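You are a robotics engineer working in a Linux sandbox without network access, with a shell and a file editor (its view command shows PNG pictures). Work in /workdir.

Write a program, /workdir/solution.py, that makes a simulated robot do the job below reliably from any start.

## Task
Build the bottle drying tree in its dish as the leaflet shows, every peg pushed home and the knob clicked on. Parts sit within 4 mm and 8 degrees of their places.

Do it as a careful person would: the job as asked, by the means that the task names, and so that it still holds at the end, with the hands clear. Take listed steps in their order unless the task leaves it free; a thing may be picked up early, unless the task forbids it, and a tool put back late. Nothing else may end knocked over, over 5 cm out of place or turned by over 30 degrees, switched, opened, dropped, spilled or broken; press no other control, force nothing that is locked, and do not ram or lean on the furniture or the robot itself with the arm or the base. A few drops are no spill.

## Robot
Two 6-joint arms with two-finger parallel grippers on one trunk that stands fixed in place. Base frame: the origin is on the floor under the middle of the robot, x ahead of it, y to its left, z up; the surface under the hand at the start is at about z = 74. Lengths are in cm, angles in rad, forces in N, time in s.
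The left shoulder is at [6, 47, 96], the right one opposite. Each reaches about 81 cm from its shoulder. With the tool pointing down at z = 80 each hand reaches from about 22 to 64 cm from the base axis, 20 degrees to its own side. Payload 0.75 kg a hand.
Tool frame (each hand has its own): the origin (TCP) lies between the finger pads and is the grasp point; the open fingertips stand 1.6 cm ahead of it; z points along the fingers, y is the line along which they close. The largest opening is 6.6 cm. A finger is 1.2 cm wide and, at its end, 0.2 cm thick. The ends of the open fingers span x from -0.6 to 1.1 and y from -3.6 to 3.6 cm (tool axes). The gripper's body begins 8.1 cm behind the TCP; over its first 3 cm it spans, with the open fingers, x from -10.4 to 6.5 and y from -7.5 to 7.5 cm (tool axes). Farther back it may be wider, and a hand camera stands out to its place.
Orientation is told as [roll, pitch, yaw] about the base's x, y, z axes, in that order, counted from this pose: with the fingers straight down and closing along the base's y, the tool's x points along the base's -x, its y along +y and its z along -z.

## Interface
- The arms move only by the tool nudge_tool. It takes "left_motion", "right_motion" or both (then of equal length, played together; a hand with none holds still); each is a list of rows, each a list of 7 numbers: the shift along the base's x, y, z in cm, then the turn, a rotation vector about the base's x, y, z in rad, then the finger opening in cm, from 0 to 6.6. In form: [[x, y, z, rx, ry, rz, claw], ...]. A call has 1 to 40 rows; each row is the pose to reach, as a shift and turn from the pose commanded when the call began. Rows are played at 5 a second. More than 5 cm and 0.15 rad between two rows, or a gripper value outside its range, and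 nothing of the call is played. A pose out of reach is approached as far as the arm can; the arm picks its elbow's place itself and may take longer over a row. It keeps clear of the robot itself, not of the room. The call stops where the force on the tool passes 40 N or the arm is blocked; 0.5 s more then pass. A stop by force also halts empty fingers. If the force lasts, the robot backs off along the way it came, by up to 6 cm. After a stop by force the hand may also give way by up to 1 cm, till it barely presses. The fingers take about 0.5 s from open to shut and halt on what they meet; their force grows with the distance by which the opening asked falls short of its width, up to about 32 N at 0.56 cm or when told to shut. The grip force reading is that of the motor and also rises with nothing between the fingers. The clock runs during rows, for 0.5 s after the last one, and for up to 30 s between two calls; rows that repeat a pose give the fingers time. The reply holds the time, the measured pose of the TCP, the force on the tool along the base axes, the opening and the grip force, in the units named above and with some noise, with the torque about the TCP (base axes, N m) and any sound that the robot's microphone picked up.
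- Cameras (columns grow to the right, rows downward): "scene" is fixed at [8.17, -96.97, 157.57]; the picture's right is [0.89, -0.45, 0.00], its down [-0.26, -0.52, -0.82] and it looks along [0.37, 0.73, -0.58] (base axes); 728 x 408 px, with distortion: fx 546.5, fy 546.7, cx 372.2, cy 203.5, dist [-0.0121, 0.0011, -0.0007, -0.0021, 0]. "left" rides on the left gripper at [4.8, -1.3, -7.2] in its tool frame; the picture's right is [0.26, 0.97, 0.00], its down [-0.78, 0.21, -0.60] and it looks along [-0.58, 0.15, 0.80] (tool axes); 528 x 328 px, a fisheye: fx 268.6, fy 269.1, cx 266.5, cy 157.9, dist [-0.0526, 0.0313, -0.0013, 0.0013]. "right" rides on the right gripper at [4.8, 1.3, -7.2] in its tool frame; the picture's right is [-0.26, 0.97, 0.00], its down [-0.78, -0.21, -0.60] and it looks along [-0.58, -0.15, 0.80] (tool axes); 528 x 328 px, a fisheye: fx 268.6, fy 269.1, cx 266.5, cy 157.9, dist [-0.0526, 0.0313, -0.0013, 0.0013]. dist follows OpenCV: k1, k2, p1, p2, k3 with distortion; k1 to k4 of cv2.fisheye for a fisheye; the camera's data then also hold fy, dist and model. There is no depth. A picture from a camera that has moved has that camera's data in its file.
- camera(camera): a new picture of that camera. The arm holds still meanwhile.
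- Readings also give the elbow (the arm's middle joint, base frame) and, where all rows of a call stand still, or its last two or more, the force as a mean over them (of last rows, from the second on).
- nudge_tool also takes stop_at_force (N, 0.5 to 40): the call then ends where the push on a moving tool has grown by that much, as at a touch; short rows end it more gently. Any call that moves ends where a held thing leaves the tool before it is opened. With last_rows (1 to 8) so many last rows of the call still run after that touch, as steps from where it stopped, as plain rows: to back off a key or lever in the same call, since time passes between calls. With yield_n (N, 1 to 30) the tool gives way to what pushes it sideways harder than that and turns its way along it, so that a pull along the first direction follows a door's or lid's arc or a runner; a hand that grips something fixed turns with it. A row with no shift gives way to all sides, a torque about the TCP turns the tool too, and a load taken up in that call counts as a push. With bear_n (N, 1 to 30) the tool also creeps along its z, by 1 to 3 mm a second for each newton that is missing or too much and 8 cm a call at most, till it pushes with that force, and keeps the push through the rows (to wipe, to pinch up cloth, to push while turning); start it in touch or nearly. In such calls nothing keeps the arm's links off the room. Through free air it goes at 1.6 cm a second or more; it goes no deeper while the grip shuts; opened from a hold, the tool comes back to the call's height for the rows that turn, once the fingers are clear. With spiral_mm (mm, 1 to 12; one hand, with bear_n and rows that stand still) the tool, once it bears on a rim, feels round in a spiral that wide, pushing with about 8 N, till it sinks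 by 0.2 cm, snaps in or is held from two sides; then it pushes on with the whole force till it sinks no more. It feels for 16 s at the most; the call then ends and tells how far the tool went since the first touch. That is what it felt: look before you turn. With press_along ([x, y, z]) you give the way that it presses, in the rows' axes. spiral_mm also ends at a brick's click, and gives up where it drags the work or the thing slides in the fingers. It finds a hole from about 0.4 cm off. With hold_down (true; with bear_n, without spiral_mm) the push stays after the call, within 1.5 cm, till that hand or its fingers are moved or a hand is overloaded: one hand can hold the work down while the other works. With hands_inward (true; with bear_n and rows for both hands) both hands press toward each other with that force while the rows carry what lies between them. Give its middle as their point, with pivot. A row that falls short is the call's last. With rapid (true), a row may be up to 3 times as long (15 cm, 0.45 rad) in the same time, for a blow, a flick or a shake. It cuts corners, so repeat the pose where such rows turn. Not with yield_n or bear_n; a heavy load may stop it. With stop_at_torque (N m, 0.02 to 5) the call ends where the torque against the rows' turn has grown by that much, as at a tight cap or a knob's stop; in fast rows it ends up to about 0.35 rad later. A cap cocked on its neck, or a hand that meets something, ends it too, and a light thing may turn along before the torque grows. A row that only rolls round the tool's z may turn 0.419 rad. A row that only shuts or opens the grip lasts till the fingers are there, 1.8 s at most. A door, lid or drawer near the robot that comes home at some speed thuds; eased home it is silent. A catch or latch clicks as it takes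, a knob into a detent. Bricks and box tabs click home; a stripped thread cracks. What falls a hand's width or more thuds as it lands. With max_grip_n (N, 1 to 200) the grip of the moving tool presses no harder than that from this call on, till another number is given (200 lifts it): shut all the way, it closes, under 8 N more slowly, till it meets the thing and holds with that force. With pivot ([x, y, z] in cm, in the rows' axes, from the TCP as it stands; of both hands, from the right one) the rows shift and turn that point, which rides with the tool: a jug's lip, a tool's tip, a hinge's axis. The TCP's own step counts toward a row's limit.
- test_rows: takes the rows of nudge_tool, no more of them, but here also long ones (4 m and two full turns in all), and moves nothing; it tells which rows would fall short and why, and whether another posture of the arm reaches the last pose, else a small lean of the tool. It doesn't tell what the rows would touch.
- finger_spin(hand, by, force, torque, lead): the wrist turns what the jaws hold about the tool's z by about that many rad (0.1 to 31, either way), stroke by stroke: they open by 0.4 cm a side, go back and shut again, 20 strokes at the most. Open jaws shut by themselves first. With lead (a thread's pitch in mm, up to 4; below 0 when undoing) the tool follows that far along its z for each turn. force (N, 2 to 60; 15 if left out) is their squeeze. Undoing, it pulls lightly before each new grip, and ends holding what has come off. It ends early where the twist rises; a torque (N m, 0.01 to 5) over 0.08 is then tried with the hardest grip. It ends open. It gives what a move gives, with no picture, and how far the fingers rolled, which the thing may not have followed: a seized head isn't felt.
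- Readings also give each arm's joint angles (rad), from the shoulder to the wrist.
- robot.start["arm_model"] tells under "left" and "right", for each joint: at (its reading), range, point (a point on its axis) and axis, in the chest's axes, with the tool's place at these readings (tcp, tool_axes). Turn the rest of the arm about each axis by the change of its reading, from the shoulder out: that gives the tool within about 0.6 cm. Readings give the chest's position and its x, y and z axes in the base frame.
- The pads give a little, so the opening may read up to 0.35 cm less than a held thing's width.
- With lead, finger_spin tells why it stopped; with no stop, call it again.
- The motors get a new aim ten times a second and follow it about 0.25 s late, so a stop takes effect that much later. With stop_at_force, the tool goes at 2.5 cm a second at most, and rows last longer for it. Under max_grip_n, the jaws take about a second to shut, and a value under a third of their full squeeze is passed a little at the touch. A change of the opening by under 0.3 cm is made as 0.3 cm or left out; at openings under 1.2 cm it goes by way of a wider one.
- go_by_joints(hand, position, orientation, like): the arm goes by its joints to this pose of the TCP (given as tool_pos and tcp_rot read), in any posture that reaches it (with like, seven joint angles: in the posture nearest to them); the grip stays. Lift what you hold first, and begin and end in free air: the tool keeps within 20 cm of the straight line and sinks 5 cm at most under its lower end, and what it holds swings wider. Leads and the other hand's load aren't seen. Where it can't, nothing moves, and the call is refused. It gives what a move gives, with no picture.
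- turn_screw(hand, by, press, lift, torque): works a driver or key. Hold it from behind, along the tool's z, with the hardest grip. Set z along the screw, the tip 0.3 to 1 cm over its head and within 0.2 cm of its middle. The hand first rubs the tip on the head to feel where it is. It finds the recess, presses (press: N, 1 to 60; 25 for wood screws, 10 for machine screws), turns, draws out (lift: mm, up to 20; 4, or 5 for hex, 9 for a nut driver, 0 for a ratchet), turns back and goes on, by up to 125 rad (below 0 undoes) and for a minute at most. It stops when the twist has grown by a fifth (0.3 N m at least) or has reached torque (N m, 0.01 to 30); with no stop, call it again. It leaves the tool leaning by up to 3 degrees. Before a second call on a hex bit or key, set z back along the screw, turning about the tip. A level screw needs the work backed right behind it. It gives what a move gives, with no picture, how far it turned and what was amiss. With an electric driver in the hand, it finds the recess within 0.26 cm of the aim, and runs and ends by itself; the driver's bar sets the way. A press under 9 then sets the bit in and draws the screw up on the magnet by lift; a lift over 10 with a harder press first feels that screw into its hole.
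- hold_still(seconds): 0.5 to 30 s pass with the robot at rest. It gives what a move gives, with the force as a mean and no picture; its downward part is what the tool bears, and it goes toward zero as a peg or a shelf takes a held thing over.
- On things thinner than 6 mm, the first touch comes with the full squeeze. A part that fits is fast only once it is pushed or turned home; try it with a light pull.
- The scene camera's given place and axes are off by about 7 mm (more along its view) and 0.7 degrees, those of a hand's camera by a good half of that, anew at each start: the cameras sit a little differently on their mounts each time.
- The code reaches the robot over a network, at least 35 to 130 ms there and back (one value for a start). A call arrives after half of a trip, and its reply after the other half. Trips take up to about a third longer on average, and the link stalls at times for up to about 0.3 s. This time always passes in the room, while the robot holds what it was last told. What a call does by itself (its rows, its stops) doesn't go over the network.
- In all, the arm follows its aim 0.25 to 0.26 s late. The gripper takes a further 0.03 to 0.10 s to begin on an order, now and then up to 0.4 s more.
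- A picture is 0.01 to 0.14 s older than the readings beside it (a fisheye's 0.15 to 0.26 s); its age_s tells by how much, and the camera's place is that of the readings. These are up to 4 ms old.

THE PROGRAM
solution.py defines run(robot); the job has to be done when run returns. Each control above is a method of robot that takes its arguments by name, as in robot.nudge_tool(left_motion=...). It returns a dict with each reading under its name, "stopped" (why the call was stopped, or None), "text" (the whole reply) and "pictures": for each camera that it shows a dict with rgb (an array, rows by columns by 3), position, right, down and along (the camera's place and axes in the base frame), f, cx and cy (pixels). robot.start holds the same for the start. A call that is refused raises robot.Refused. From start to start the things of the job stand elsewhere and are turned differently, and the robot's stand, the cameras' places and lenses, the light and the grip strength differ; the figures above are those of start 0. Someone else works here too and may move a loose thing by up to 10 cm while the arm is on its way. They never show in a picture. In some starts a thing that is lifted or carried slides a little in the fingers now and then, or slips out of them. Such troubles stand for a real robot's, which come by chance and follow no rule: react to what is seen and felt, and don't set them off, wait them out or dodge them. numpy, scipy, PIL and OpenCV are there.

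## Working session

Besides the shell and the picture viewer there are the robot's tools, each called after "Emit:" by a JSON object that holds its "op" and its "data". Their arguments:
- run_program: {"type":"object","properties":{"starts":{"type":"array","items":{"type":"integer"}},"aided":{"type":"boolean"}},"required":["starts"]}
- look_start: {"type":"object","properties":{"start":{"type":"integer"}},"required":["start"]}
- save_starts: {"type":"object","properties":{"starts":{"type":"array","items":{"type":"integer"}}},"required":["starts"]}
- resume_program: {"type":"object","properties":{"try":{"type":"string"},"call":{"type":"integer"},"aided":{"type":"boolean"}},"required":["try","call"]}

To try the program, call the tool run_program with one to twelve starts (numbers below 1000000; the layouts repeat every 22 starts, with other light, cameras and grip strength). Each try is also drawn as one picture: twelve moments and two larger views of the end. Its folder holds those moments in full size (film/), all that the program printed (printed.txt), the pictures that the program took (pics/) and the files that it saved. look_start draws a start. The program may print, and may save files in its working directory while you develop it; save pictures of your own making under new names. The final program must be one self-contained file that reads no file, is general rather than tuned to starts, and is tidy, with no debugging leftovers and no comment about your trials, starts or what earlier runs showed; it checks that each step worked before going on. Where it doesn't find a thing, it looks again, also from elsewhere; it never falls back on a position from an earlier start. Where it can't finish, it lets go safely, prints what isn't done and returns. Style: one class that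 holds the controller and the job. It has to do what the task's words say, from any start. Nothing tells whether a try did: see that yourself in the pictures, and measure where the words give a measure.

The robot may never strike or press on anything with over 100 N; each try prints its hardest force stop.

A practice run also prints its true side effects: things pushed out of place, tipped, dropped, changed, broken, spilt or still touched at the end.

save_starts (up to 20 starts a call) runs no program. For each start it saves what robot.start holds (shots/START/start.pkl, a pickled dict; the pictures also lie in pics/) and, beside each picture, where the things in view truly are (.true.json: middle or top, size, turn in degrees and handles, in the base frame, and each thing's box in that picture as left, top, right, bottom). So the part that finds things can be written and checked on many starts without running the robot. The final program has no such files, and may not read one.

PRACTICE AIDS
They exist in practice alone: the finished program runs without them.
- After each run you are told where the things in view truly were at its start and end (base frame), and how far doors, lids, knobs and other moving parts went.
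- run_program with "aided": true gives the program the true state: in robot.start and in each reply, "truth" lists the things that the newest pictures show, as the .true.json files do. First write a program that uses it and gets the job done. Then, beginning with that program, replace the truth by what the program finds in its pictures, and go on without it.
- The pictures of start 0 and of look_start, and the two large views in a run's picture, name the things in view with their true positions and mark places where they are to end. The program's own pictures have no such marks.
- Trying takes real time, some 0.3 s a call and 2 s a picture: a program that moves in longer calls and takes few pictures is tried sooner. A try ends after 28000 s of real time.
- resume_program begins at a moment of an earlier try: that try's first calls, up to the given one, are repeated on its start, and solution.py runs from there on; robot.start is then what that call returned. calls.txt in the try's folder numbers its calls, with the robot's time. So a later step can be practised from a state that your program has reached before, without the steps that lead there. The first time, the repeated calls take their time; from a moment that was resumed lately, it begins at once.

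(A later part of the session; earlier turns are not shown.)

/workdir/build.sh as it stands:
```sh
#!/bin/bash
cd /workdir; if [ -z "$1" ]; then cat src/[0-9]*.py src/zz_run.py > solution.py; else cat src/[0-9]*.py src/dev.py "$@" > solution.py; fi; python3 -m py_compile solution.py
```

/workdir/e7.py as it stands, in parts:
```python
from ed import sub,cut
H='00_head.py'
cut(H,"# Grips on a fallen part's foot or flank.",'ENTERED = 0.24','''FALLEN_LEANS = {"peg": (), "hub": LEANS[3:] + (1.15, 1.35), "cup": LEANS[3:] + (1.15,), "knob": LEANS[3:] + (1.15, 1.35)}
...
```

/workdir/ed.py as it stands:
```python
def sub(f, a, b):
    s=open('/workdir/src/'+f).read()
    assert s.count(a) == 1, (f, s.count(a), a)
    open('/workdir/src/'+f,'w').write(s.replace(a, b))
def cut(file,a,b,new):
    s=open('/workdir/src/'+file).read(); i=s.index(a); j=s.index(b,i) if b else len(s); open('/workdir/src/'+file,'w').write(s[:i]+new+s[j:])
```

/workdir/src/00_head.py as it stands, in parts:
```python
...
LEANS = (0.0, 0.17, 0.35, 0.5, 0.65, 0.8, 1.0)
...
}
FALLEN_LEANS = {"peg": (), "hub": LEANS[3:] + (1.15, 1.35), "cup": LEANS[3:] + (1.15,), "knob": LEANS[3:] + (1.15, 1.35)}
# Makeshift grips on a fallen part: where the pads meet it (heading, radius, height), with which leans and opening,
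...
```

```bash
cd /workdir && cat src/35_plans.py src/40_job.py src/zz_run.py; cat x.py x1.py x2.py
```

```text
    # ---------------------------------------------------------------- planning

    def misgiving(self, tool):
        """The cost of trying a pose again that is like one in which a grip has failed."""
        twists = [twist_between(tool, failed) * np.repeat([3.0, 0.5], 3) for failed in self.failed]
        return sum(np.exp(-twist @ twist) for twist in twists)

    def holds(self, arm, parts, makeshift=False):
        """For each grip the handiest way to hold one of these parts, as a task without a seat."""
        if arm.load:
            return [Record(arm=arm, part=part, grip=arm.load.grip, hold=inverse(self.in_hand(arm)), cost=0.0)
                    for part in parts if part is arm.load.part and arm.load.grip.makeshift == makeshift]
        best = {}
        for part in parts:
            kit, obstacles, lying = KIT[part.kind], self.obstacles([part]), part in self.lying(part.kind)
            grips = [usual_grip(part.kind, lean) for lean in (FALLEN_LEANS[part.kind] if lying else kit.leans)]
            grips = makeshift_grips(MAKESHIFT[part.kind]) if makeshift else grips
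            turns = {"loose": spins(part.kind), "built": [STILL]}.get(part.state, [])
            for (k, grip), spin in product(enumerate(grips), turns):
                tool, cost = part.frame @ spin @ grip.hold, grip.cost
                slant = np.arccos(np.clip(-tool[2, 2], -1, 1))
                if lying and slant > (0.95 if tool[2, 3] > BOARD + 2.3 else 0.7):
                    continue
                if part.state == "loose":
                    tools = [tool, raised(tool, -kit.retreat), shifted(tool, 3 * UP), shifted(tool, 9 * UP)]
                    cost += self.effort(arm, tools, grip.opening, obstacles, floor=min(BOARD, tool[2, 3] - 2.2))
                    cost += (slant + 3 * abs(tool[2, 1])) * makeshift + self.misgiving(tool)
                if cost < (best[k].cost if k in best else np.inf):
                    best[k] = Record(arm=arm, part=part, grip=grip, hold=spin @ grip.hold, cost=cost)
        return list(best.values())

    def handiest(self, parts, makeshift=False):
        """The tasks, best first, with which either hand can hold one of these parts."""
        tasks = [task for arm in self.arms.values() for task in self.holds(arm, parts, makeshift)]
        return sorted(tasks, key=lambda task: task.cost)

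    def placings(self, holds, parent, seat, motion=STILL):
        """The tasks, best first, that bring a part in one of these holds to a seat on the tree after a motion of it."""
        tasks = []
        for task in holds:
            part, kit = task.part, KIT[task.part.kind]
            obstacles = self.obstacles([part] + [parent] * (part.kind == "knob"), motion)
            count = 4 if part.keyed else 16
            angles, costs = 2 * np.pi * np.arange(count) / count, np.zeros(count)
            if part.kind == "peg":
                angles, costs = np.pi + PEG_SPINS - np.arctan2(-task.hold[0, 1], task.hold[1, 1]), 0.3 * abs(PEG_SPINS)
            targets = [motion @ parent.frame @ spun(seat, angle) for angle in angles]
            costs += [self.effort(task.arm, [target @ task.hold, raised(target @ task.hold, -kit.retreat),
                                             raised(target, kit.way + 4) @ task.hold], kit.opening, obstacles)
                      for target in targets]
            if part.kind == "cup" and not part.keyed:
                costs += min(costs.reshape(4, 4).min(0).max(), 6)
            tasks += [Record(**{**vars(task), "cost": task.cost + cost}, parent=parent, seat=spun(seat, angle),
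                             tool=target @ task.hold, aside=(0, 0), caught=False, eyes=[task.arm])
                      for angle, target, cost in zip(angles, targets, costs) if cost < np.inf]
        return sorted(tasks, key=lambda task: task.cost)

    def plan_part(self, part, parent):
        """The best task that puts a part on the top of the tree, or None."""
        height = {"dish": DISH_SEAT, "hub": HUB_SEAT, "cup": CUP_SEAT}[parent.kind]
        seat = pose(about_z(QUARTER / 2 * (parent.kind == "hub")), height * UP)
        return next(iter(self.placings(self.handiest([part]), parent, seat)), None)

    def plan_pair(self, hub):
        """The tasks for the next two opposite pegs of a hub, and by how much the tree has to turn for them."""
        pegs = {round(np.arctan2(peg.seat[1, 3], peg.seat[0, 3]) / QUARTER) % 4: peg
                for peg in self.built if peg.parent is hub and peg.kind == "peg"}
        undone = [k for k in range(4) if not all(j in pegs and self.finished(pegs[j]) for j in (k, (k + 2) % 4))]
        begun = [k for k in undone if k in pegs or (k + 2) % 4 in pegs]
        spare = {arm.name: self.holds(arm, self.ready_pegs()) for arm in self.arms.values()}
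        choices = []
        for k in begun or undone:
            facing = heading(hub.frame) + k * QUARTER
            choices += [(0.0, 0.0, k)] * bool(np.sin(facing) > 0.6)
            choices += [(1 + 0.2 * abs(spin) + 0.3 * abs(self.turned() + spin) + 9 * (spin * self.barred > 0), spin, k)
                        for spin in wrapped(PAIR_HEADINGS - facing) if 0.1 < abs(spin) < 2.2]
        best = (np.inf, None, 0.0)
        for cost, spin, k in sorted(choices):
            if cost >= best[0]:
                break
            sides = [self.placings(self.holds(arm, [pegs[j]]) if j in pegs else spare[arm.name], hub,
                                   raised(socket_frame(j), -SOCKET_DEPTH), swing_about(self.dish.frame, spin))[:8]
                     for arm, j in zip(self.arms.values(), (k, (k + 2) % 4))]
            for task in sides[0] + sides[1]:
                task.balls = self.arm_balls(task.arm, self.joints_for(task.arm, task.tool), KIT["peg"].opening)
            for pair in product(*sides):
                gap = gap_between(pair[0].balls, pair[1].balls)
                total = cost + pair[0].cost + pair[1].cost + max(3 - gap, 0)
                if gap > 1.2 and total < best[0] and pair[0].part is not pair[1].part:
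                    best = (total, list(pair), spin)
        return best[1:]

    def plan_stroke(self, hub, motions, least, leads=(0,)):
        """The task with which an arm grips the top post to take the tree through at least so many of these
        motions, or None. Its lead numbers the motion at which it grips, its count tells how many it manages."""
        kit, best = KIT["hub"], (np.inf, None)
        obstacles = [self.obstacles([hub], motion) for motion in motions]
        grips = [usual_grip("hub", lean, 0.1) for lean in STROKE_LEANS]
        for arm, grip, spin, lead in product(self.arms.values(), grips, spins("hub"), leads):
            hold, worst = spin @ grip.hold, 0.0
            for count in () if arm.load else range(lead + 1, len(motions) + 1):
                tool = motions[count - 1] @ hub.frame @ hold
                tools = [tool, raised(tool, -kit.retreat)]
                worst = max(worst, self.effort(arm, tools, kit.opening, obstacles[count - 1]))
                if worst == np.inf:
                    break
                cost = worst + grip.lean + 0.4 * lead + 1.5 * (count < len(motions)) + 0.4 * (len(motions) - count)
                if count >= min(least, len(motions)) and cost < best[0]:
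                    ahead = pose(about_z(heading(motions[lead]))) @ hold
                    best = (cost, Record(arm=arm, part=hub, grip=grip, hold=ahead, lead=lead, count=count))
        return best[1]

    def plan_shift(self):
        """A short free shift of the dish after which both arms reach well round the tree; zero if they do now."""
        middle = self.dish.frame[:3, 3]

        def stretch(shift):
            reaches = np.array([np.linalg.norm((middle + shift - arm.shoulder)[:2]) for arm in self.arms.values()])
            return max(reaches.min() - 60, 0) + max(reaches.max() - 68, 0) + 0.3 * np.linalg.norm(shift)

        shifts = [length * about_z(angle)[:, 0] for length in (2.5, 3.2, 3.8) for angle in np.arange(1.9, 4.5, 0.2)]
        free = [shift for shift in shifts
                if all(self.vacant("dish", middle + shift * share, 1.5, self.dish) for share in (0.5, 1))]
        return min([np.zeros(3)] + free, key=stretch)

    def supposing(self, part, frame, question):
        """The answer to a question about a part, if that stood loose in a pose and both hands were free."""
        left, right = self.arms.values()
        before = part.frame, part.state, left.load, right.load
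        part.frame, part.state, left.load, right.load = frame, "loose", None, None
        answer = question(part)
        part.frame, part.state, left.load, right.load = before
        return answer

    def plan_stand(self, task, suits):
        """A free place, nearest first, on which a part in this hold can be put down and which suits, or None.

        The part is stood upright if the grip allows that; else it is laid down.
        """
        arm, part, kit = task.arm, task.part, KIT[task.part.kind]
        obstacles, middle, rest, margin = self.obstacles([part]), self.dish.frame[:3, 3], STILL, 1.8
        if task.grip.makeshift or task.grip.lean > max(LEANS):
            lying = [shifted(resting(part.kind, tilt) @ spin, 0.4 * UP)
                     for tilt in TILTS[part.kind] if tilt > LYING for spin in spins(part.kind)]
            rest, margin = min(lying, key=lambda frame: (frame @ task.hold)[2, 2]), 4.0 if part.kind == "peg" else 2.5
        places = [np.array([x, middle[1] + y, BOARD]) for y in range(-33, 34, 3)
                  for x in np.arange(max(self.leaflet_foot() - 25, 24), self.leaflet_foot() - 6, 3)]
        for place in sorted(places, key=lambda place: np.linalg.norm(place - self.parking(arm)[:3, 3] * [1.6, 0.3, 1])):
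            if not self.vacant(part.kind, place, margin, part):
                continue
            frames = [pose(about_z(k * QUARTER / 4), place) @ rest for k in range(16)]
            costs = [self.effort(arm, [tool, raised(tool, -kit.retreat), shifted(tool, 5 * UP)], task.grip.opening,
                                 obstacles) for tool in frames @ task.hold]
            for k in np.argsort(costs)[:1 if rest is STILL else 12:3]:
                if costs[k] < 3 and self.supposing(part, frames[k], suits):
                    return frames[k]
        return None

    def plan_takeover(self, arm, tool):
        """The best task with which the other hand takes the part that an arm offers in a pose, or None."""
        other, part, frame, tasks = self.other(arm), arm.load.part, tool @ self.in_hand(arm), []
        giver = self.arm_balls(arm, self.joints_for(arm, tool), arm.load.grip.width)
        obstacles = np.vstack([self.obstacles() + [0, 0, 0, 2], giver])
        for grip, spin in product(takeover_grips(part.kind), spins(part.kind, 8)):
            hold = spin @ grip.hold
            if self.strain(self.joints_for(other, frame @ hold)) < np.inf:
                tools = [frame @ hold, raised(frame @ hold, -KIT[part.kind].retreat)]
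                cost = max(self.effort(other, tools, opening, obstacles) for opening in (grip.width, grip.opening))
                tasks.append(Record(arm=other, part=part, grip=grip, hold=hold,
                                    cost=grip.cost + cost + self.misgiving(tools[0])))
        return min((task for task in tasks if task.cost < np.inf), key=lambda task: task.cost, default=None)

    def plan_offer(self, arm):
        """The pose in which an arm best offers its part to the other hand, or None."""
        obstacles, retreat, offers, best = self.obstacles(), KIT[arm.load.part.kind].retreat, [], (np.inf, None)
        for place, yaw, lean, roll in product(SHOW_PLACES, (0.3, 0.8, 1.3), (0.2, 0.7, 1.2), np.arange(-2.4, 2.5, 0.6)):
            tool = pose(hand_turn(yaw * arm.sign, lean) @ about_z(roll), place - 4 * UP)
            cost = self.effort(arm, [tool, raised(tool, -retreat)], OPEN, obstacles, 4.5, laden=True)
            if cost < np.inf:
                offers.append((cost + self.exposure(place) + self.misgiving(tool), tool))
        for k, (cost, tool) in enumerate(sorted(offers, key=lambda offer: offer[0])):
            if cost >= best[0] or k > 150 and best[0] < np.inf:
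                break
            task = self.plan_takeover(arm, tool)
            if task and cost + task.cost < best[0]:
                best = (cost + task.cost, tool)
        return best[1]

    # ---------------------------------------------------------------- the job

    def set_aside(self, arm, *wishes):
        """Frees a hand; the part goes on a place that suits one of the wishes, or else on any."""
        task = self.holds(arm, [arm.load.part], arm.load.grip.makeshift)[0]
        for suits in (*wishes, lambda _: True):
            frame = self.plan_stand(task, suits)
            if frame is not None:
                self.put_down(arm, frame)
                return
        raise Trouble(f"there is no place for the {task.part.kind}")

    def relay(self, parts, suits):
        """Stands one of these parts on a place that suits. False if there is no way to do that."""
        for task in (task for part in parts if part.state == "loose" for task in self.handiest([part])):
            frame = self.plan_stand(task, suits)
            if frame is not None:
                self.take([task])
                self.withdraw()
                self.put_down(task.arm, frame)
                return True
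        return False

    def pick_up(self, kind, limit=np.inf):
        """Takes a fallen part with a makeshift grip. False if there is none that costs less than a limit."""
        tasks = [task for task in self.handiest(self.lying(kind), True)[:1] if task.cost < limit]
        if tasks:
            self.take(tasks)
        return bool(tasks)

    def need(self, kind):
        """Raises the trouble that there is no part of a kind to go on with; missing and lying ones are sought anew."""
        missing = self.those(kind, "missing", "glimpsed")
        for part in missing + self.lying(kind):
            part.state, part.sought = "missing", False
        raise Trouble(f"a {kind} is not to be found" if missing else f"no {kind} can be brought to its seat")

    def add_part(self, parts, kind, parent):
        """One move towards having one of these parts on the top of the tree; the most awkward hub goes first."""
        def suits(part):
            return self.plan_part(part, parent)

        parts = [part for part in parts if part.state == "held"] or parts
        tasks = [task for task in (self.plan_part(part, parent) for part in parts) if task]
        task = max(tasks, key=lambda task: task.cost, default=None)
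        laden = [arm for arm in self.arms.values() if arm.load]
        if task is None and laden:
            self.set_aside(laden[0], *[suits] * (laden[0].load.part in parts))
        elif task is None:
            if not self.relay(parts, suits) and not self.pick_up(kind):
                self.need(kind)
        elif task.part.state == "loose":
            self.take([task])
        elif kind == "cup" and not task.part.keyed:
            self.key_cup(task.arm)
        else:
            self.assemble([task])

    def regrip(self, arm):
        """One move from a makeshift grip towards one that serves to put the part on its seat."""
        if self.other(arm).load:
            self.set_aside(self.other(arm))
            return
        self.watch(arm)
        tool = self.plan_offer(arm)
        if tool is None:
            self.set_aside(arm)
        else:
            self.hand_over(arm, tool)

    def add_pegs(self, hub):
        """One move towards the next two pegs. They go in together, so that their pushes do not tip the tree.

        A lying peg is picked up when that is easy, or when there is no other. A hand that has no peg within its
        reach gets one stood there by the other.
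        """
        def suits(peg):
            return all(self.holds(arm, [peg]) for arm in self.arms.values()) and self.plan_pair(hub)[0]

        laden = [arm for arm in self.arms.values() if arm.load]
        tasks, spin = self.plan_pair(hub)
        if not laden and not spin and self.pick_up("peg", 2.5 if tasks else np.inf):
            return
        if tasks is None and not laden:
            if not self.relay(self.ready_pegs(), suits):
                self.need("peg")
        elif tasks is None or spin and laden and (len(laden) == 2 or self.barred):
            self.set_aside(laden[0], suits)
        elif spin:
            self.turn_tree(hub, spin)
        elif any(task.part.state == "loose" for task in tasks):
            self.take([task for task in tasks if task.part.state == "loose"])
        else:
            self.barred = 0
            self.assemble(tasks)

    def home(self, part):
        return self.clicked if part.kind == "knob" else not part.proud

    def finished(self, part):
        """Whether a built part is home, or more pressing would not help."""
        return self.home(part) or part.pressings >= 3

    def undone(self, done):
        """What the leaflet still asks for."""
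        home = [part.kind for part in self.built if done(part)]
        return {kind: KIT[kind].count - home.count(kind) for kind in ("hub", "peg", "cup", "knob")
                if home.count(kind) < KIT[kind].count}

    def step(self):
        """Does the next thing that the state of the job calls for."""
        self.withdraw()
        for arm in self.arms.values():
            if not arm.calibrated:
                self.calibrate(arm)
        if self.dish.state != "loose" or not all(part.sought for part in self.unfound()):
            self.search()
        stack = [self.dish] + [part for part in self.built if part.kind != "peg"]
        top = stack[-1]
        pegs = [part for part in self.built if part.kind == "peg" and part.parent is top and self.finished(part)]
        makeshift = [arm for arm in self.arms.values() if arm.load and arm.load.grip.makeshift]
        if self.dish.state != "loose":
            self.need("dish")
        elif makeshift:
            self.regrip(makeshift[0])
        elif not self.dish.keyed:
            self.key_dish()
        elif not self.finished(top):
            self.add_part([top], top.kind, top.parent)
        elif top.kind == "hub" and self.site is None:
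            self.draw_near(top)
        elif top.kind == "hub" and len(pegs) < 4:
            self.add_pegs(top)
        elif STACK[len(stack)] == "cup" and abs(self.turned()) > 0.35 and self.idle < 7:
            self.turn_tree(top, -self.turned())
        else:
            self.add_part(self.those(STACK[len(stack)], "loose", "held"), STACK[len(stack)], top)

    def attempt(self, action, *arguments):
        try:
            action(*arguments)
        except (Trouble, self.robot.Refused) as trouble:
            print("Setback:", trouble)

    def clear_hands(self):
        self.attempt(self.withdraw)
        for arm in self.arms.values():
            for _ in range(3):
                if arm.load:
                    self.attempt(self.set_aside, arm)
                    self.attempt(self.withdraw)
            self.attempt(self.travel, arm, self.parking(arm))

    def build(self):
        """Works until the tree is finished, or until many moves in a row have brought it no further."""
        least = np.inf
        while self.undone(self.finished) and self.idle < 26:
            self.attempt(self.step)
            left = sum(self.undone(self.finished).values())
            least, self.idle = min(least, left), (self.idle + 1) * (left >= least)
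        self.clear_hands()
        left = ", ".join(f"{count} x {kind}" for kind, count in self.undone(self.home).items())
        print(f"Not in place: {left}." if left else "The drying tree is built.")


def run(robot):
    builder = TreeBuilder(robot)
    builder.wake()
    builder.build()
MAXTROUBLE=6; MAXREAL=3600
MAXTROUBLE=30; MAXREAL=3000; PEGS=12; PDROP=.5; KINDS=('peg',)
class Dev(Dev):
    fuse=None
    def note_load(s,t):
        if not hasattr(s,'rng'): s.rng=np.random.default_rng(int(abs(s.reading['left_tool_pos'][0])*100))
        calm=not s.unfound() and not s.lying('peg') and all(p.rack or not getattr(p,'dropped',0) for p in s.those('peg','loose','held'))
        if calm and t.part.kind in KINDS and t.part.state=='loose' and not getattr(t.part,'dropped',0) and s.fuse is None and s.rng.uniform()<PDROP: s.fuse=t.arm.name; t.part.dropped=1
        super().note_load(t)
    def travel(s,a,g):
        s.go=a.load and s.fuse==a.name and a.name
        try: super().travel(a,g)
        finally: s.go=None
    def play(s,paths,**o):
        h=getattr(s,'go',None)
        if not h or h not in paths: return super().play(paths,**o)
        a=s.arms[h]; P=paths[h]; s.go=s.fuse=None; k=max(1,int(len(P)*s.rng.uniform(.1,.65)))
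        super().play({h:P[:k]}); a.opening=a.load.grip.width+1.2; super().play({h:(P[k:]+P[-1:]*3)[:3]}); s.say('DROP',nm(a.load.part),F(s.tool(a)[:3,3],0)); s.grip([a],0); return False
    def step(s):
        if len(s.those('peg','built'))>=PEGS and PEGS<12 and not s.lying('peg'): raise Done()
        if any(t['centre'][2]<60 for t in s.robot.truth or []): s.say('FLOOR'); raise Done()
        super().step()
MAXTROUBLE=30; MAXREAL=2000; PEGS=12; PDROP=.85; KINDS=("hub","cup","knob")
class Dev(Dev):
    fuse=None
    def note_load(s,t):
        if not hasattr(s,'rng'): s.rng=np.random.default_rng(int(abs(s.reading['left_tool_pos'][0])*100))
        calm=not s.unfound() and not s.lying('peg') and all(p.rack or not getattr(p,'dropped',0) for p in s.those('peg','loose','held'))
        if calm and t.part.kind in KINDS and t.part.state=='loose' and not getattr(t.part,'dropped',0) and s.fuse is None and s.rng.uniform()<PDROP: s.fuse=t.arm.name; t.part.dropped=1
        super().note_load(t)
    def travel(s,a,g):
        s.go=a.load and s.fuse==a.name and a.name
        try: super().travel(a,g)
        finally: s.go=None
    def play(s,paths,**o):
        h=getattr(s,'go',None)
        if not h or h not in paths: return super().play(paths,**o)
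        a=s.arms[h]; P=paths[h]; s.go=s.fuse=None; k=max(1,int(len(P)*s.rng.uniform(.1,.65)))
        super().play({h:P[:k]}); a.opening=a.load.grip.width+1.2; super().play({h:(P[k:]+P[-1:]*3)[:3]}); s.say('DROP',nm(a.load.part),F(s.tool(a)[:3,3],0)); s.grip([a],0); return False
    def step(s):
        if len(s.those('peg','built'))>=PEGS and PEGS<12 and not s.lying('peg'): raise Done()
        if any(t['centre'][2]<60 for t in s.robot.truth or []): s.say('FLOOR'); raise Done()
        super().step()
```

```bash
cd /workdir && python3 - <<'E'
from ed import sub
sub('00_head.py','''FALLEN_LEANS = {"peg": (), "hub": LEANS[3:] + (1.15, 1.35), "cup": LEANS[3:] + (1.15,), "knob": LEANS[3:] + (1.15, 1.35)}''','''LOW_LEANS = LEANS[3:] + (1.15, 1.35)
FALLEN_LEANS = {"peg": (), "hub": LOW_LEANS, "cup": LOW_LEANS[:-1], "knob": LOW_LEANS}''')
E
cat src/dev.py; cat t9.py; ./build.sh x.py; python3 -m pyflakes solution.py 2>/dev/null | head
```

```text
import pickle,os,time,traceback
np.set_printoptions(precision=2,suppress=True,linewidth=200)
RESUME=None
MAXSTEPS=999
MAXTROUBLE=5
MAXREAL=3000
class Done(BaseException): pass
class Spy:
    def __init__(s,robot):
        s.r=robot; s.start=robot.start; s.Refused=robot.Refused; s.n=0; s.truth=robot.start.get('truth'); s.log=[]
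    def __getattr__(s,k):
        f=getattr(s.r,k)
        def g(**kw):
            o=f(**kw); s.n+=1; s.truth=o.get('truth',s.truth)
            if k=='camera': s.log.append((s.n,k,kw,o))
            return o
        return g
def F(v,d=2): return '('+' '.join('%.*f'%(d,x) for x in v)+')'
def nm(p): return p.kind+str((p.slot-42)//6)
class Dev(TreeBuilder):
    def __init__(s,robot):
        s.robot=Spy(robot); s.steps=0; s.nstep=0; s.troubles=0
        os.makedirs('ov',exist_ok=True); os.makedirs('st',exist_ok=True); s.out=open('dev.txt','w'); s.det=open('det.txt','w'); s.t0=time.time()
        if RESUME:
            s.robot.n,d=pickle.load(open(RESUME,'rb')); s.__dict__.update(d); s.nstep-=1; [vars(s).setdefault(k,0) for k in('lag','barred','idle')]
        else: super().__init__(s.robot); s.wake()
    def say(s,*a):
        for f in (s.out,s.det): print('[%d]'%s.robot.n,*a,file=f,flush=True)
    def detail(s,*a): print('[%d]  '%s.robot.n,*a,file=s.det,flush=True)
    def note(s,reply):
        super().note(reply)
        if reply['stopped'] or reply.get('heard'): s.say('  !!',reply['stopped'],reply.get('heard'))
        a=getattr(s,'moving',None)
        if a and (a.load or s.h0 is not None):
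            if s.h0 is None: s.h0=s.t_grip
            s.detail('mv hand %.1f z%.2f'%(np.degrees(heading(s.tool(a)@inverse(s.h0))),(s.tool(a)-s.h0)[2,3]),'w',s.width(a),'f',F(reply[a.name+'_wrist_force'],0),s.tree())
        if 'out of reach' in reply['text']: s.say('  !! reach',[(k[:5],v[:150]) for k,v in reply.items() if 'out of reach' in k])
    def checkpoint(s,name):
        d={k:v for k,v in s.__dict__.items() if k not in('robot','out','det','lastfit','t0','steps','troubles')}
        pickle.dump((s.robot.n,d),open(f'st/{name}.pkl','wb'))
    def step(s):
        s.n0=s.robot.n; s.nstep+=1; s.checkpoint('%d'%s.robot.n); s.steps+=1
        if s.steps>MAXSTEPS or s.troubles>=MAXTROUBLE or time.time()-s.t0>MAXREAL: raise Done()
        s.detail('STEP t=%.0f real %.0f'%(s.reading['t'],time.time()-s.t0)); s.n0=s.robot.n
        down=['%s%s t%s y%d'%(t['name'].split()[-1],F(t['centre'],1),t.get('tilt'),t['yaw']) for t in s.robot.truth or [] if t['centre'][2]<78.3 and t['name'].split()[-1] in('peg','hub') or t['name'].split()[-1] in('cup','knob','dish') and t.get('tilt',0)>20 and t['centre'][2]<80]
        if down and down!=getattr(s,'down',0): s.say('  DOWN',down); s.down=down
        super().step()
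    def attempt(s,f,*a):
        try: f(*a)
        except (Trouble,s.robot.Refused) as e: s.troubles+=1; s.say('TROUBLE',e,'/'.join(dict.fromkeys(x.name for x in traceback.extract_tb(e.__traceback__)[1:])))
    def new_view(s,arm,picture,width):
        v=super().new_view(arm,picture,width); v.n=s.robot.n; v.big=cv2.resize(picture['rgb'],None,fx=2,fy=2,interpolation=cv2.INTER_CUBIC); v.txt=[]; return v
    def mark(s,v,places,c):
        for p in places: cv2.circle(v.big,(int(p[0]*2+1),int(p[1]*2+1)),1,c,-1)
    def save(s,v): cv2.imwrite('ov/%04d.jpg'%v.n,v.big[::-1,::-1,::-1])
    def align(s,*a,**k):
        f=s.lastfit=super().align(*a,**k)
        if f: f.places=s.pixels(a[0],carry(nudged(a[2],f.twist),f.points)); f.redness=0
        return f
    def creamy(s,*a): s.lastfit.redness=t=super().creamy(*a); return t
    def true_of(s,p):
        T=[t for t in s.robot.truth or [] if t['name'].split()[-1]==p.kind]
        if not T: return ''
        c=carry(s.place_of(p),UP*{'dish':2.1,'hub':3.5,'peg':4.1,'cup':2.4,'knob':1.8}[p.kind]); t=min(T,key=lambda t:np.linalg.norm(c-t['centre']))
        if np.linalg.norm(c-t['centre'])>4: return 'T?'
        return 'T'+F(c-t['centre'],1)+('y%.0f'%np.degrees(wrapped(heading(s.place_of(p))-np.radians(t['yaw']),QUARTER)) if p.keyed else '')+('t%d'%t['tilt'] if t['tilt'] and p.kind!='peg' else '')
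    def track(s,v,p):
        old=p.frame; s.lastfit=None; ok=super().track(v,p); f=s.lastfit
        if f is not None and f.count>=30:
            s.mark(v,f.places,(0,255,0) if ok else (255,128,0))
            if not ok or p.kind!='peg' or f.surprise>12: v.txt.append('%s%s n%d sh%.2f r%.1f su%.0f d%.2f %s'%('' if ok else 'X',nm(p),f.count,f.share,f.redness,f.surprise,np.linalg.norm(p.frame[:3,3]-old[:3,3]),s.true_of(p) if ok else ''))
        return ok
    def track_load(s,v):
        l=v.arm.load; old=l.frame; ok=super().track_load(v); f=s.lastfit; m=s.true_mount(v.arm); tw=twist_between(m@old,m@l.frame)
        if f is not None: s.mark(v,f.places,(0,255,255) if ok else (255,0,0)); v.txt.append('LOAD%s n%d sh%.2f su%.0f %s%s'%('' if ok else 'X',f.count,f.share,f.surprise,F(tw[:3]*57,0),F(tw[3:])))
        if not ok or np.linalg.norm(carry(m@l.frame@inverse(m@old),PAD)-PAD)>.3 or np.linalg.norm(tw[:3])>.07: s.say('  load',v.arm.name,nm(l.part),v.txt[-1:] )
        return ok
    def try_place(s,v,p,place):
        s.lastfit=None; super().try_place(v,p,place); f=s.lastfit; ok=p.state=='glimpsed'
        if f is not None: s.mark(v,f.places,(255,255,0) if ok else (255,0,255)); v.txt.append('%s%s%s n%d sh%.2f su%.0f'%('+' if ok else '-',nm(p),F(place[:2,3],0)+('t%.1f'%tilt_of(place) if tilt_of(place) else ''),f.count,f.share,f.surprise))
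    def watch(s,a):
        before=[p.state for p in s.parts]; v=super().watch(a); s.save(v); s.detail('see',a.name[0],' | '.join(v.txt))
        for p,b in zip(s.parts,before):
            if p.state=='missing' and b!='missing': s.say('  gone',nm(p),b,F(p.frame[:2,3],0))
        return v
    def find_fingers(s,v):
        ok=super().find_fingers(v); s.detail('fingers',v.arm.name,ok,len(v.arm.pads_seen),v.arm.errors[15:18]); return ok
    def key_spin(s,v,frame,outline):
        r=super().key_spin(v,frame,outline); s.say('  key',v.arm.name,r and '%.0f'%np.degrees(r))
        if r is not None: f=spun(frame,r); s.mark(v,s.pixels(v,carry(f,outline(f)[0])),(255,0,255))
        s.save(v); return r
    def search(s):
        super().search(); s.say('search: unfound',[nm(p) for p in s.unfound()],' '.join(nm(p)+F(p.frame[:2,3],0) for p in s.those(None,'loose') if p.kind not in('peg','holder')))
    def take(s,T):
        (s.say if any(tilt_of(t.part.frame)>LYING and t.part.state=='loose' or t.part.frame[2,3]>85 and t.part.state=='loose' for t in T) else s.detail)('take@%d'%s.n0,*['%s %s lean %.2f s%.1f c%.1f %s%s %s'%(t.arm.name,nm(t.part),np.arccos(min(1,-t.hold[2,2])),carry(t.hold,PAD)[2],getattr(t,'cost',0),F(t.part.frame[:3,3],1),F(t.part.frame[:3,2]),s.true_of(t.part)) for t in T]); super().take(T)
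    def grip(s,A,o):
        super().grip(A,o)
        if o==0: s.detail('grip',[s.width(a) for a in A])
    def note_load(s,t):
        miss=twist_between(inverse(t.hold),inverse(s.tool(t.arm))@t.part.frame); c=carry(inverse(s.tool(t.arm))@t.part.frame@t.hold,PAD)-PAD
        (s.say if np.linalg.norm(c)>.3 else s.detail)('  got',t.arm.name[0],nm(t.part),'off',F(c),F(miss[:3]*57,0),'w',s.width(t.arm)); s.t_grip=s.tool(t.arm); super().note_load(t)
    def shake(s,moves,*a,**k):
        super().shake(moves,*a,**k)
        if getattr(s,'pressing',None): s.pressing[1].append('%.0fN '%np.linalg.norm(moves[0][2])+''.join(F(s.off_seat(t)) for t in s.pressing[0]))
    def line_up(s,T):
        s.pressing=(T,[])
        try: super().line_up(T)
        finally: L=s.pressing[1]; s.pressing=None; s.detail('line_up',' '.join(x[3:] for x in L[-4:]))
    def press(s,T,trial):
        s.pressing=(T,['from '+''.join(F(s.off_seat(t)) for t in T)]); r=None
        try: r=super().press(T,trial); return r
        finally:
            L=s.pressing[1]; s.pressing=None; s.detail('press','\n      '.join(L)); s.say('  press',r,L[0][5:],'->',L[-1])
    def assemble(s,T):
        s.say('assemble@%d'%s.n0,*['%s %s c%.1f'%(t.arm.name[0],nm(t.part),t.cost) for t in T],'t=%.0f'%s.reading['t']); super().assemble(T)
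    def leave(s,T):
        if T: s.say('  leave',*['%.2f'%s.off_seat(t)[2] for t in T])
        super().leave(T)
    def check_seats(s,A,P):
        P0=list(P); super().check_seats(A,P)
        s.say('  seat',*[nm(p)+F((inverse(p.parent.frame@p.seat)@p.frame)[:3,3])+(' PROUD' if p.proud else '') for p in P0],s.true_of(P0[0]) if len(P0)==1 else '')
    def move_tree(s,t,M):
        n=s.n0; s.moving=t.arm; s.h0=None
        try: super().move_tree(t,M)
        finally: s.moving=None
        M=M[-1]; s.say('move@%d'%n,t.arm.name[0],'lean %.1f'%np.arccos(min(1,-t.hold[2,2])),'lead %d by %.0f'%(t.lead,np.degrees(heading(M[-1]))),'turned %.0f'%np.degrees(s.turned()),F(s.dish.frame[:2,3],1),s.true_of(t.part),s.tree())
    def tree(s):
        T=sorted([t for t in s.robot.truth or [] if t['name'].split()[-1] in('hub','dish') and np.linalg.norm(np.subtract(t['centre'][:2],s.dish.frame[:2,3]))<4],key=lambda t:t['centre'][2])
        return 'true yaws '+' '.join('%d%s%s'%(t['yaw'],'/t%d'%t['tilt'] if t['tilt'] else '','/z%.1f'%t['centre'][2] if round(t['centre'][2],1) not in(77.1,81.1,86.5,91.9) else '') for t in T) if T else ''
    def final(s):
        T=s.robot.truth
        if not T: return ''
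        k=lambda n:[t for t in T if t['name'].split()[-1]==n]
        if not k('dish'): return 'no dish'
        d=np.array(k('dish')[0]['centre']); H=sorted(k('hub'),key=lambda t:t['centre'][2]); out=[]
        for p in [p for p in k('peg') if np.hypot(*(p['centre']-d)[:2])<7]:
            h=min(H,key=lambda h:abs(h['centre'][2]+1.5-p['centre'][2])); v=np.subtract(p['centre'],h['centre'])
            out.append((np.hypot(*v[:2])-4.65)*.66+(v[2]-1.5)*.75)
        d0=[t for t in s.robot.start['truth'] if t['name'].endswith('dish')]
        return 'pegs %d proud max %.2f'%(len(out),max(out+[-9]))+' z'+F([t['centre'][2] for t in H+k('cup')+k('knob')],1)+' '+s.tree()+(' dish moved %.1f %d'%(np.linalg.norm(d-d0[0]['centre']),k('dish')[0]['yaw']-d0[0]['yaw']) if d0 else '')
    def hand_over(s,a,tool):
        p=a.load.part; h=inverse(s.in_hand(a)); s.say('hand_over@%d'%s.n0,a.name,nm(p),'s=%.1f lean %.2f'%(carry(h,PAD)[2],np.arccos(-h[2,2])),F(tool[:3,3],0)); super().hand_over(a,tool)
    def sort_ends(s,v,p):
        z=p.frame[:3,2]; super().sort_ends(v,p)
        v.txt.append('collar %.2f'%p.collar)
        if z@p.frame[:3,2]<0: s.say('  flipped',nm(p),'%.2f'%p.collar)
    def put_down(s,a,f): s.say('put_down',nm(a.load.part),F(f[:2,3],0)); super().put_down(a,f)
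    def lose(s,a): s.say('  LOST',nm(a.load.part),F(s.tool(a)[:3,3],0)); super().lose(a)
def job(s): s.build()
def run(robot):
    s=Dev(robot)
    try: job(s)
    except Done: pass
    except Exception: s.say(traceback.format_exc()); print(traceback.format_exc())
    s.say('END t=%.0f real %.0f'%(s.reading['t'],time.time()-s.t0),s.undone(s.home),s.final())
    pickle.dump(s.robot.log,open('log.pkl','wb'))
exec(open('t8.py').read().replace("    m=middle_of(kind,f); res[how]+=1","""    if 'NOTHING' in extra:
        h=s.holds(b,[p])[0]; print('  any stand',s.plan_stand(h,lambda q:True) is not None,'dish',d.round(),'loose',[(q.kind,q.frame[:2,3].round().tolist()) for q in s.those(None,'loose') if q.kind in('hub','cup','knob')],'orig suits',bool(s.supposing(p,pose(place=o),suits)),run)
    if how is None:
        print('  dish',d.round(),[(round(gap_between(placed(f,BALLS[kind]),placed(q.frame,BALLS[q.kind])),1),q.kind) for q in s.those(None,'loose','built') if q is not p and gap_between(placed(f,BALLS[kind]),placed(q.frame,BALLS[q.kind]))<4],'proper',[(t.arm.name,t.grip.lean) for t in s.handiest([p])])
    m=middle_of(kind,f); res[how]+=1"""))
```

Emit:
{"op": "run_program", "data": {"starts": [32,33,41,43], "aided": true}}

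```text
start 32: the program ran to its end; ended at 1131 s after 620 calls; force stops 0; side effects: none; picture: runs/043_start32/film.png
truly, at the start (base frame, cm): bottle tree dish middle [47.9, -3.5, 77.1], turned -89.0 degrees; bottle tree hub middle [51.6, 17.2, 78.5], turned -84.0 degrees; bottle peg middle [36.6, 24.9, 79.1], turned -89.0 degrees; bottle peg middle [45.1, 25.0, 79.1], turned -89.0 degrees; bottle peg middle [53.6, 25.1, 79.1], turned -89.0 degrees; bottle peg middle [36.6, 30.9, 79.1], turned -89.0 degrees; bottle tree hub middle [31.2, -5.1, 78.5], turned -65.0 degrees; bottle peg middle [45.1, 31.0, 79.1], turned -89.0 degrees; bottle peg middle [53.6, 31.1, 79.1], turned -89.0 degrees; bottle peg middle [37.2, -32.1, 79.1], turned -89.0 degrees; bottle peg middle [45.7, -32.0, 79.1], turned -89.0 degrees; bottle tree hub middle [31.0, 8.0, 78.5], turned 169.0 degrees; bottle peg middle [54.2, -31.9, 79.1], turned -89.0 degrees; bottle peg middle [37.2, -38.1, 79.1], turned -89.0 degrees; bottle peg middle [45.7, -38.0, 79.1], turned -89.0 degrees; bottle peg middle [54.2, -37.9, 79.1], turned -89.0 degrees
truly, at the end (base frame, cm): bottle tree dish middle [47.7, -3.8, 77.1], turned -86.0 degrees; bottle tree hub middle [47.7, -3.8, 81.1], turned -178.0 degrees; bottle peg middle [50.9, -0.5, 88.0], turned 177.0 degrees; bottle peg middle [52.4, -3.6, 93.4], turned 93.0 degrees; bottle peg middle [43.1, -4.0, 82.6], turned -121.0 degrees; bottle peg middle [47.5, 0.9, 93.4], turned -177.0 degrees; bottle tree hub middle [47.7, -3.8, 91.9], turned 2.0 degrees; bottle peg middle [44.4, -0.5, 88.0], turned -174.0 degrees; bottle peg middle [47.5, 0.9, 82.6], turned 146.0 degrees; bottle peg middle [43.1, -4.0, 93.4],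 turned -86.0 degrees; bottle peg middle [51.1, -7.0, 88.0], turned 47.0 degrees; bottle tree hub middle [47.7, -3.8, 86.5], turned -134.0 degrees; bottle peg middle [44.5, -7.1, 88.0], turned 18.0 degrees; bottle peg middle [52.4, -3.6, 82.6], turned 30.0 degrees; bottle peg middle [47.9, -8.4, 82.6], turned -64.0 degrees; bottle peg middle [47.9, -8.4, 93.4], turned 3.0 degrees
The drying tree is built.

start 33: the program ran to its end; ended at 1295 s after 725 calls; force stops 0; side effects: none; picture: runs/043_start33/film.png
truly, at the start (base frame, cm): bottle tree dish middle [57.0, -1.0, 77.1], turned -90.0 degrees; bottle tree hub middle [61.3, 17.8, 78.5], turned 47.0 degrees; bottle peg middle [46.0, 27.5, 79.1], turned -90.0 degrees; bottle peg middle [54.5, 27.5, 79.1], turned -90.0 degrees; bottle peg middle [63.0, 27.5, 79.1], turned -90.0 degrees; bottle peg middle [46.0, 33.5, 79.1], turned -90.0 degrees; bottle tree hub middle [61.5, -18.5, 78.5], turned -90.0 degrees; bottle peg middle [54.5, 33.5, 79.1], turned -90.0 degrees; bottle peg middle [63.0, 33.5, 79.1], turned -90.0 degrees; bottle peg middle [46.0, -29.5, 79.1], turned -90.0 degrees; bottle peg middle [54.5, -29.5, 79.1], turned -90.0 degrees; bottle tree hub middle [49.9, 19.7, 78.5], turned 79.0 degrees; bottle peg middle [63.0, -29.5, 79.1], turned -90.0 degrees; bottle peg middle [46.0, -35.5, 79.1], turned -90.0 degrees; bottle peg middle [54.5, -35.5, 79.1], turned -90.0 degrees; bottle peg middle [63.0, -35.5, 79.1], turned -90.0 degrees
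truly, at the end (base frame, cm): bottle tree dish middle [53.1, -1.9, 77.1], turned -95.0 degrees; bottle tree hub middle [53.1, -1.9, 81.1], turned -3.0 degrees; bottle peg middle [48.5, -1.6, 82.6], turned -161.0 degrees; bottle peg middle [56.5, 1.3, 88.0], turned 165.0 degrees; bottle peg middle [48.5, -1.8, 93.4], turned -78.0 degrees; bottle peg middle [49.9, 1.5, 88.0], turned -121.0 degrees; bottle tree hub middle [53.1, -1.9, 86.5], turned -46.0 degrees; bottle peg middle [53.4, 2.8, 82.6], turned -65.0 degrees; bottle peg middle [53.2, 2.8, 93.4], turned -168.0 degrees; bottle peg middle [57.8, -2.1, 82.6], turned 49.0 degrees; bottle peg middle [49.8, -5.1, 88.0], turned 148.0 degrees; bottle tree hub middle [53.1, -1.8, 91.9], turned -91.0 degrees; bottle peg middle [57.8, -1.9, 93.4], turned 75.0 degrees; bottle peg middle [56.3, -5.2, 88.0], turned 43.0 degrees; bottle peg middle [52.9, -6.5, 82.6], turned -69.0 degrees; bottle peg middle [53.0, -6.5, 93.4], turned -38.0 degrees
The drying tree is built.

start 41: the program ran to its end; ended at 1132 s after 614 calls; force stops 0; side effects: none; picture: runs/043_start41/film.png
truly, at the start (base frame, cm): bottle tree dish middle [47.3, 2.6, 77.1], turned 10.0 degrees; bottle tree hub middle [60.5, 22.0, 78.5], turned 141.0 degrees; bottle peg middle [46.0, 32.5, 79.1], turned -90.0 degrees; bottle peg middle [54.5, 32.5, 79.1], turned -90.0 degrees; bottle peg middle [63.0, 32.5, 79.1], turned -90.0 degrees; bottle peg middle [46.0, 38.5, 79.1], turned -90.0 degrees; bottle tree hub middle [61.4, -15.9, 78.5], turned -76.0 degrees; bottle peg middle [54.5, 38.5, 79.1], turned -90.0 degrees; bottle peg middle [63.0, 38.5, 79.1], turned -90.0 degrees; bottle peg middle [46.0, -24.5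, 79.1], turned -90.0 degrees; bottle peg middle [54.5, -24.5, 79.1], turned -90.0 degrees; bottle tree hub middle [44.6, 19.7, 78.5], turned 161.0 degrees; bottle peg middle [63.0, -24.5, 79.1], turned -90.0 degrees; bottle peg middle [46.0, -30.5, 79.1], turned -90.0 degrees; bottle peg middle [54.5, -30.5, 79.1], turned -90.0 degrees; bottle peg middle [63.0, -30.5, 79.1], turned -90.0 degrees
truly, at the end (base frame, cm): bottle tree dish middle [47.2, 2.9, 77.1], turned 8.0 degrees; bottle tree hub middle [47.2, 3.0, 86.5], turned 55.0 degrees; bottle peg middle [46.5, 7.5, 82.6], turned 120.0 degrees; bottle peg middle [43.4, 5.6, 88.0], turned 125.0 degrees; bottle peg middle [42.7, 2.0, 93.4], turned -65.0 degrees; bottle peg middle [49.9, 6.8, 88.0], turned 144.0 degrees; bottle tree hub middle [47.2, 2.9, 81.1], turned -81.0 degrees; bottle peg middle [51.8, 3.7, 82.6], turned 63.0 degrees; bottle peg middle [46.3, 7.5, 93.4], turned -47.0 degrees; bottle peg middle [51.0, 0.3, 88.0], turned 41.0 degrees; bottle tree hub middle [47.2, 3.0, 91.9], turned 102.0 degrees; bottle peg middle [51.8, 3.9, 93.4], turned 88.0 degrees; bottle peg middle [42.6, 2.2, 82.6], turned -80.0 degrees; bottle peg middle [44.6, -0.8, 88.0], turned 76.0 degrees; bottle peg middle [48.2, -1.5, 93.4], turned -42.0 degrees; teal stopper cup middle [47.2, 3.0, 96.2], turned 57.0 degrees
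The drying tree is built.

start 43: the program ran to its end; ended at 1125 s after 605 calls; force stops 0; side effects: none; picture: runs/043_start43/film.png
truly, at the start (base frame, cm): bottle tree dish middle [45.0, 5.0, 77.1], turned 100.0 degrees; bottle tree hub middle [39.5, 27.5, 78.5], turned 19.0 degrees; bottle peg middle [31.6, 35.0, 79.1], turned -90.0 degrees; bottle peg middle [40.1, 35.0, 79.1], turned -90.0 degrees; bottle peg middle [48.6, 35.0, 79.1], turned -90.0 degrees; bottle peg middle [31.6, 41.0, 79.1], turned -90.0 degrees; bottle tree hub middle [45.7, -13.6, 78.5], turned 93.0 degrees; bottle peg middle [40.1, 41.0, 79.1], turned -90.0 degrees; bottle peg middle [48.6, 41.0, 79.1], turned -90.0 degrees; bottle peg middle [31.4, -22.0, 79.1], turned -90.0 degrees; bottle peg middle [39.9, -22.0, 79.1], turned -90.0 degrees; bottle tree hub middle [25.7, 19.0, 78.5], turned -170.0 degrees; bottle peg middle [48.4, -22.0, 79.1], turned -90.0 degrees; bottle peg middle [31.4, -28.0, 79.1], turned -90.0 degrees; bottle peg middle [39.9, -28.0, 79.1], turned -90.0 degrees; bottle peg middle [48.4, -28.0, 79.1], turned -90.0 degrees
truly, at the end (base frame, cm): bottle tree dish middle [44.1, 5.3, 77.1], turned 97.0 degrees; bottle tree hub middle [44.1, 5.3, 86.5], turned -127.0 degrees; bottle peg middle [39.5, 4.6, 93.4], turned -83.0 degrees; bottle peg middle [43.6, 9.9, 82.6], turned 117.0 degrees; bottle peg middle [40.4, 8.1, 88.0], turned -128.0 degrees; bottle peg middle [43.4, 9.9, 93.4], turned 6.0 degrees; bottle tree hub middle [44.1, 5.3, 81.1], turned -173.0 degrees; bottle peg middle [48.7, 5.8, 82.6], turned 97.0 degrees; bottle peg middle [46.9, 9.0, 88.0], turned 105.0 degrees; bottle peg middle [47.8, 2.5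, 88.0], turned 16.0 degrees; bottle peg middle [39.5, 4.7, 82.6], turned -119.0 degrees; bottle tree hub middle [44.1, 5.3, 91.9], turned 98.0 degrees; bottle peg middle [44.7, 0.7, 82.6], turned -31.0 degrees; bottle peg middle [48.7, 6.0, 93.4], turned 98.0 degrees; bottle peg middle [44.8, 0.7, 93.4], turned 9.0 degrees; bottle peg middle [41.3, 1.6, 88.0], turned -36.0 degrees
The drying tree is built.
```

```bash
cd /workdir; ls runs | tail -12; for s in 32 33 41 43; do echo == $s; grep -E "TROUBLE|LOST|END|hand_over|put_down|DOWN" runs/043_start$s/dev.txt | cut -c1-220; done
```

```text
039_start36
039_start37
039_start38
039_start39
039_start40
039_start41
039_start42
039_start43
043_start32
043_start33
043_start41
043_start43
== 32
[620] END t=1131 real 2318 {} pegs 12 proud max 0.04 z(81.1 86.5 91.9) true yaws -86 -178 -134 2 dish moved 0.4 3
== 33
[415] put_down hub14 (47 12)
[725] END t=1295 real 2615 {} pegs 12 proud max 0.04 z(81.1 86.5 91.9) true yaws -95 -3 -46 -91 dish moved 4.0 -5
== 41
[614] END t=1132 real 2318 {} pegs 12 proud max 0.02 z(81.1 86.5 91.9) true yaws 8 -81 55 102 dish moved 0.3 -2
== 43
[605] END t=1125 real 2320 {} pegs 12 proud max 0.00 z(81.1 86.5 91.9) true yaws 97 -173 -127 98 dish moved 0.9 -3
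```

View /workdir/runs/043_start41/film.png

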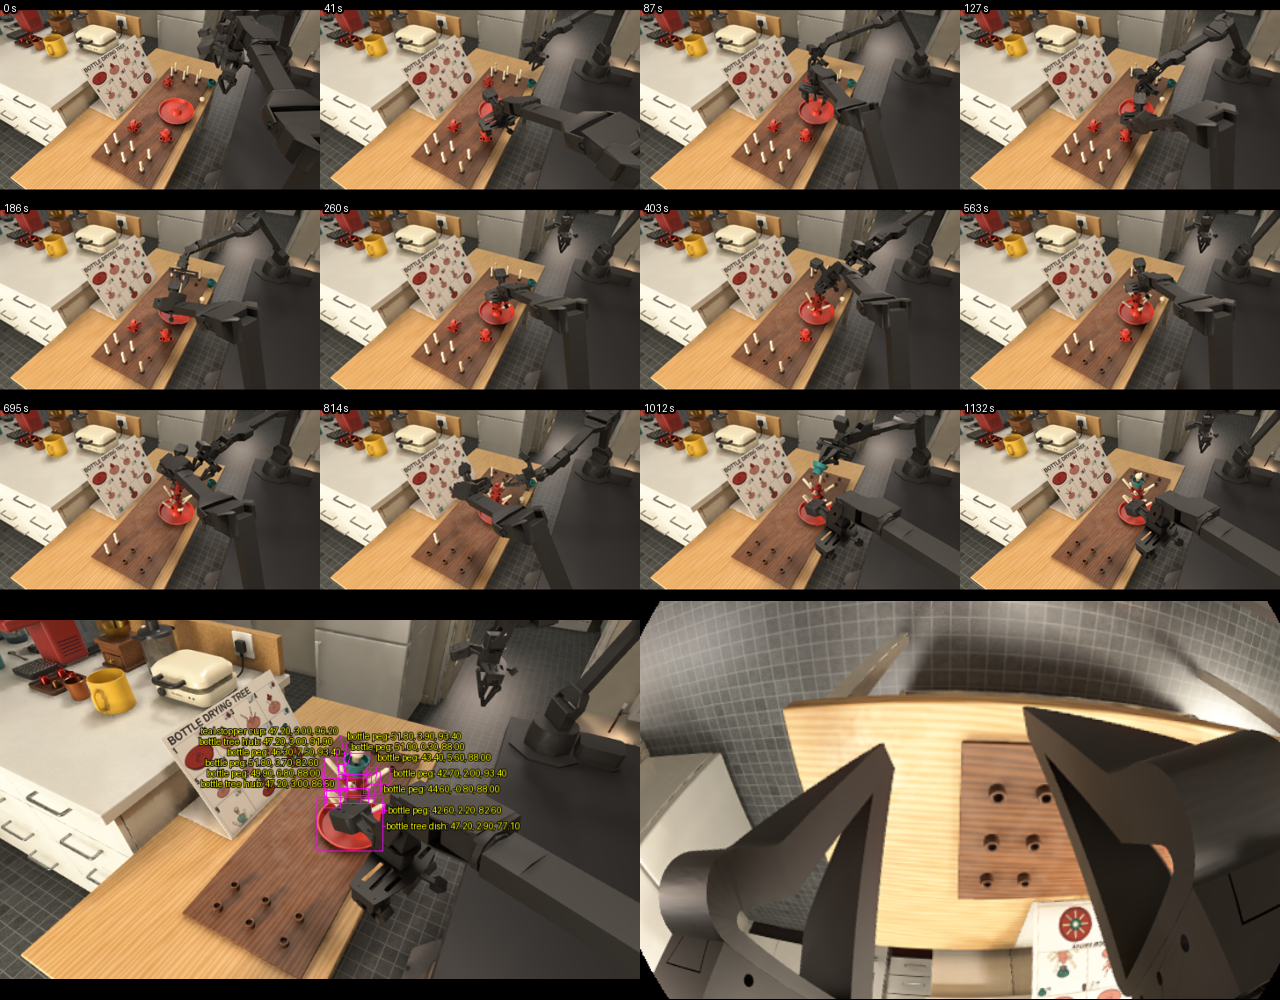

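```bash
cd /workdir && ./build.sh && rm -rf old/src_044 && cp -r src old/src_044 && cp solution.py old/solution_044.py && wc -l solution.py && awk 'length>120' solution.py | wc -l && grep -nE "open\(|pickle|truth|import " solution.py; tail -8 solution.py
```

```text
2186 solution.py
0
5:from itertools import product
6:from types import SimpleNamespace as Record
8:import cv2
9:import numpy as np
10:from scipy.spatial.distance import cdist
11:from scipy.spatial.transform import Rotation
        left = ", ".join(f"{count} x {kind}" for kind, count in self.undone(self.home).items())
        print(f"Not in place: {left}." if left else "The drying tree is built.")


def run(robot):
    builder = TreeBuilder(robot)
    builder.wake()
    builder.build()
```

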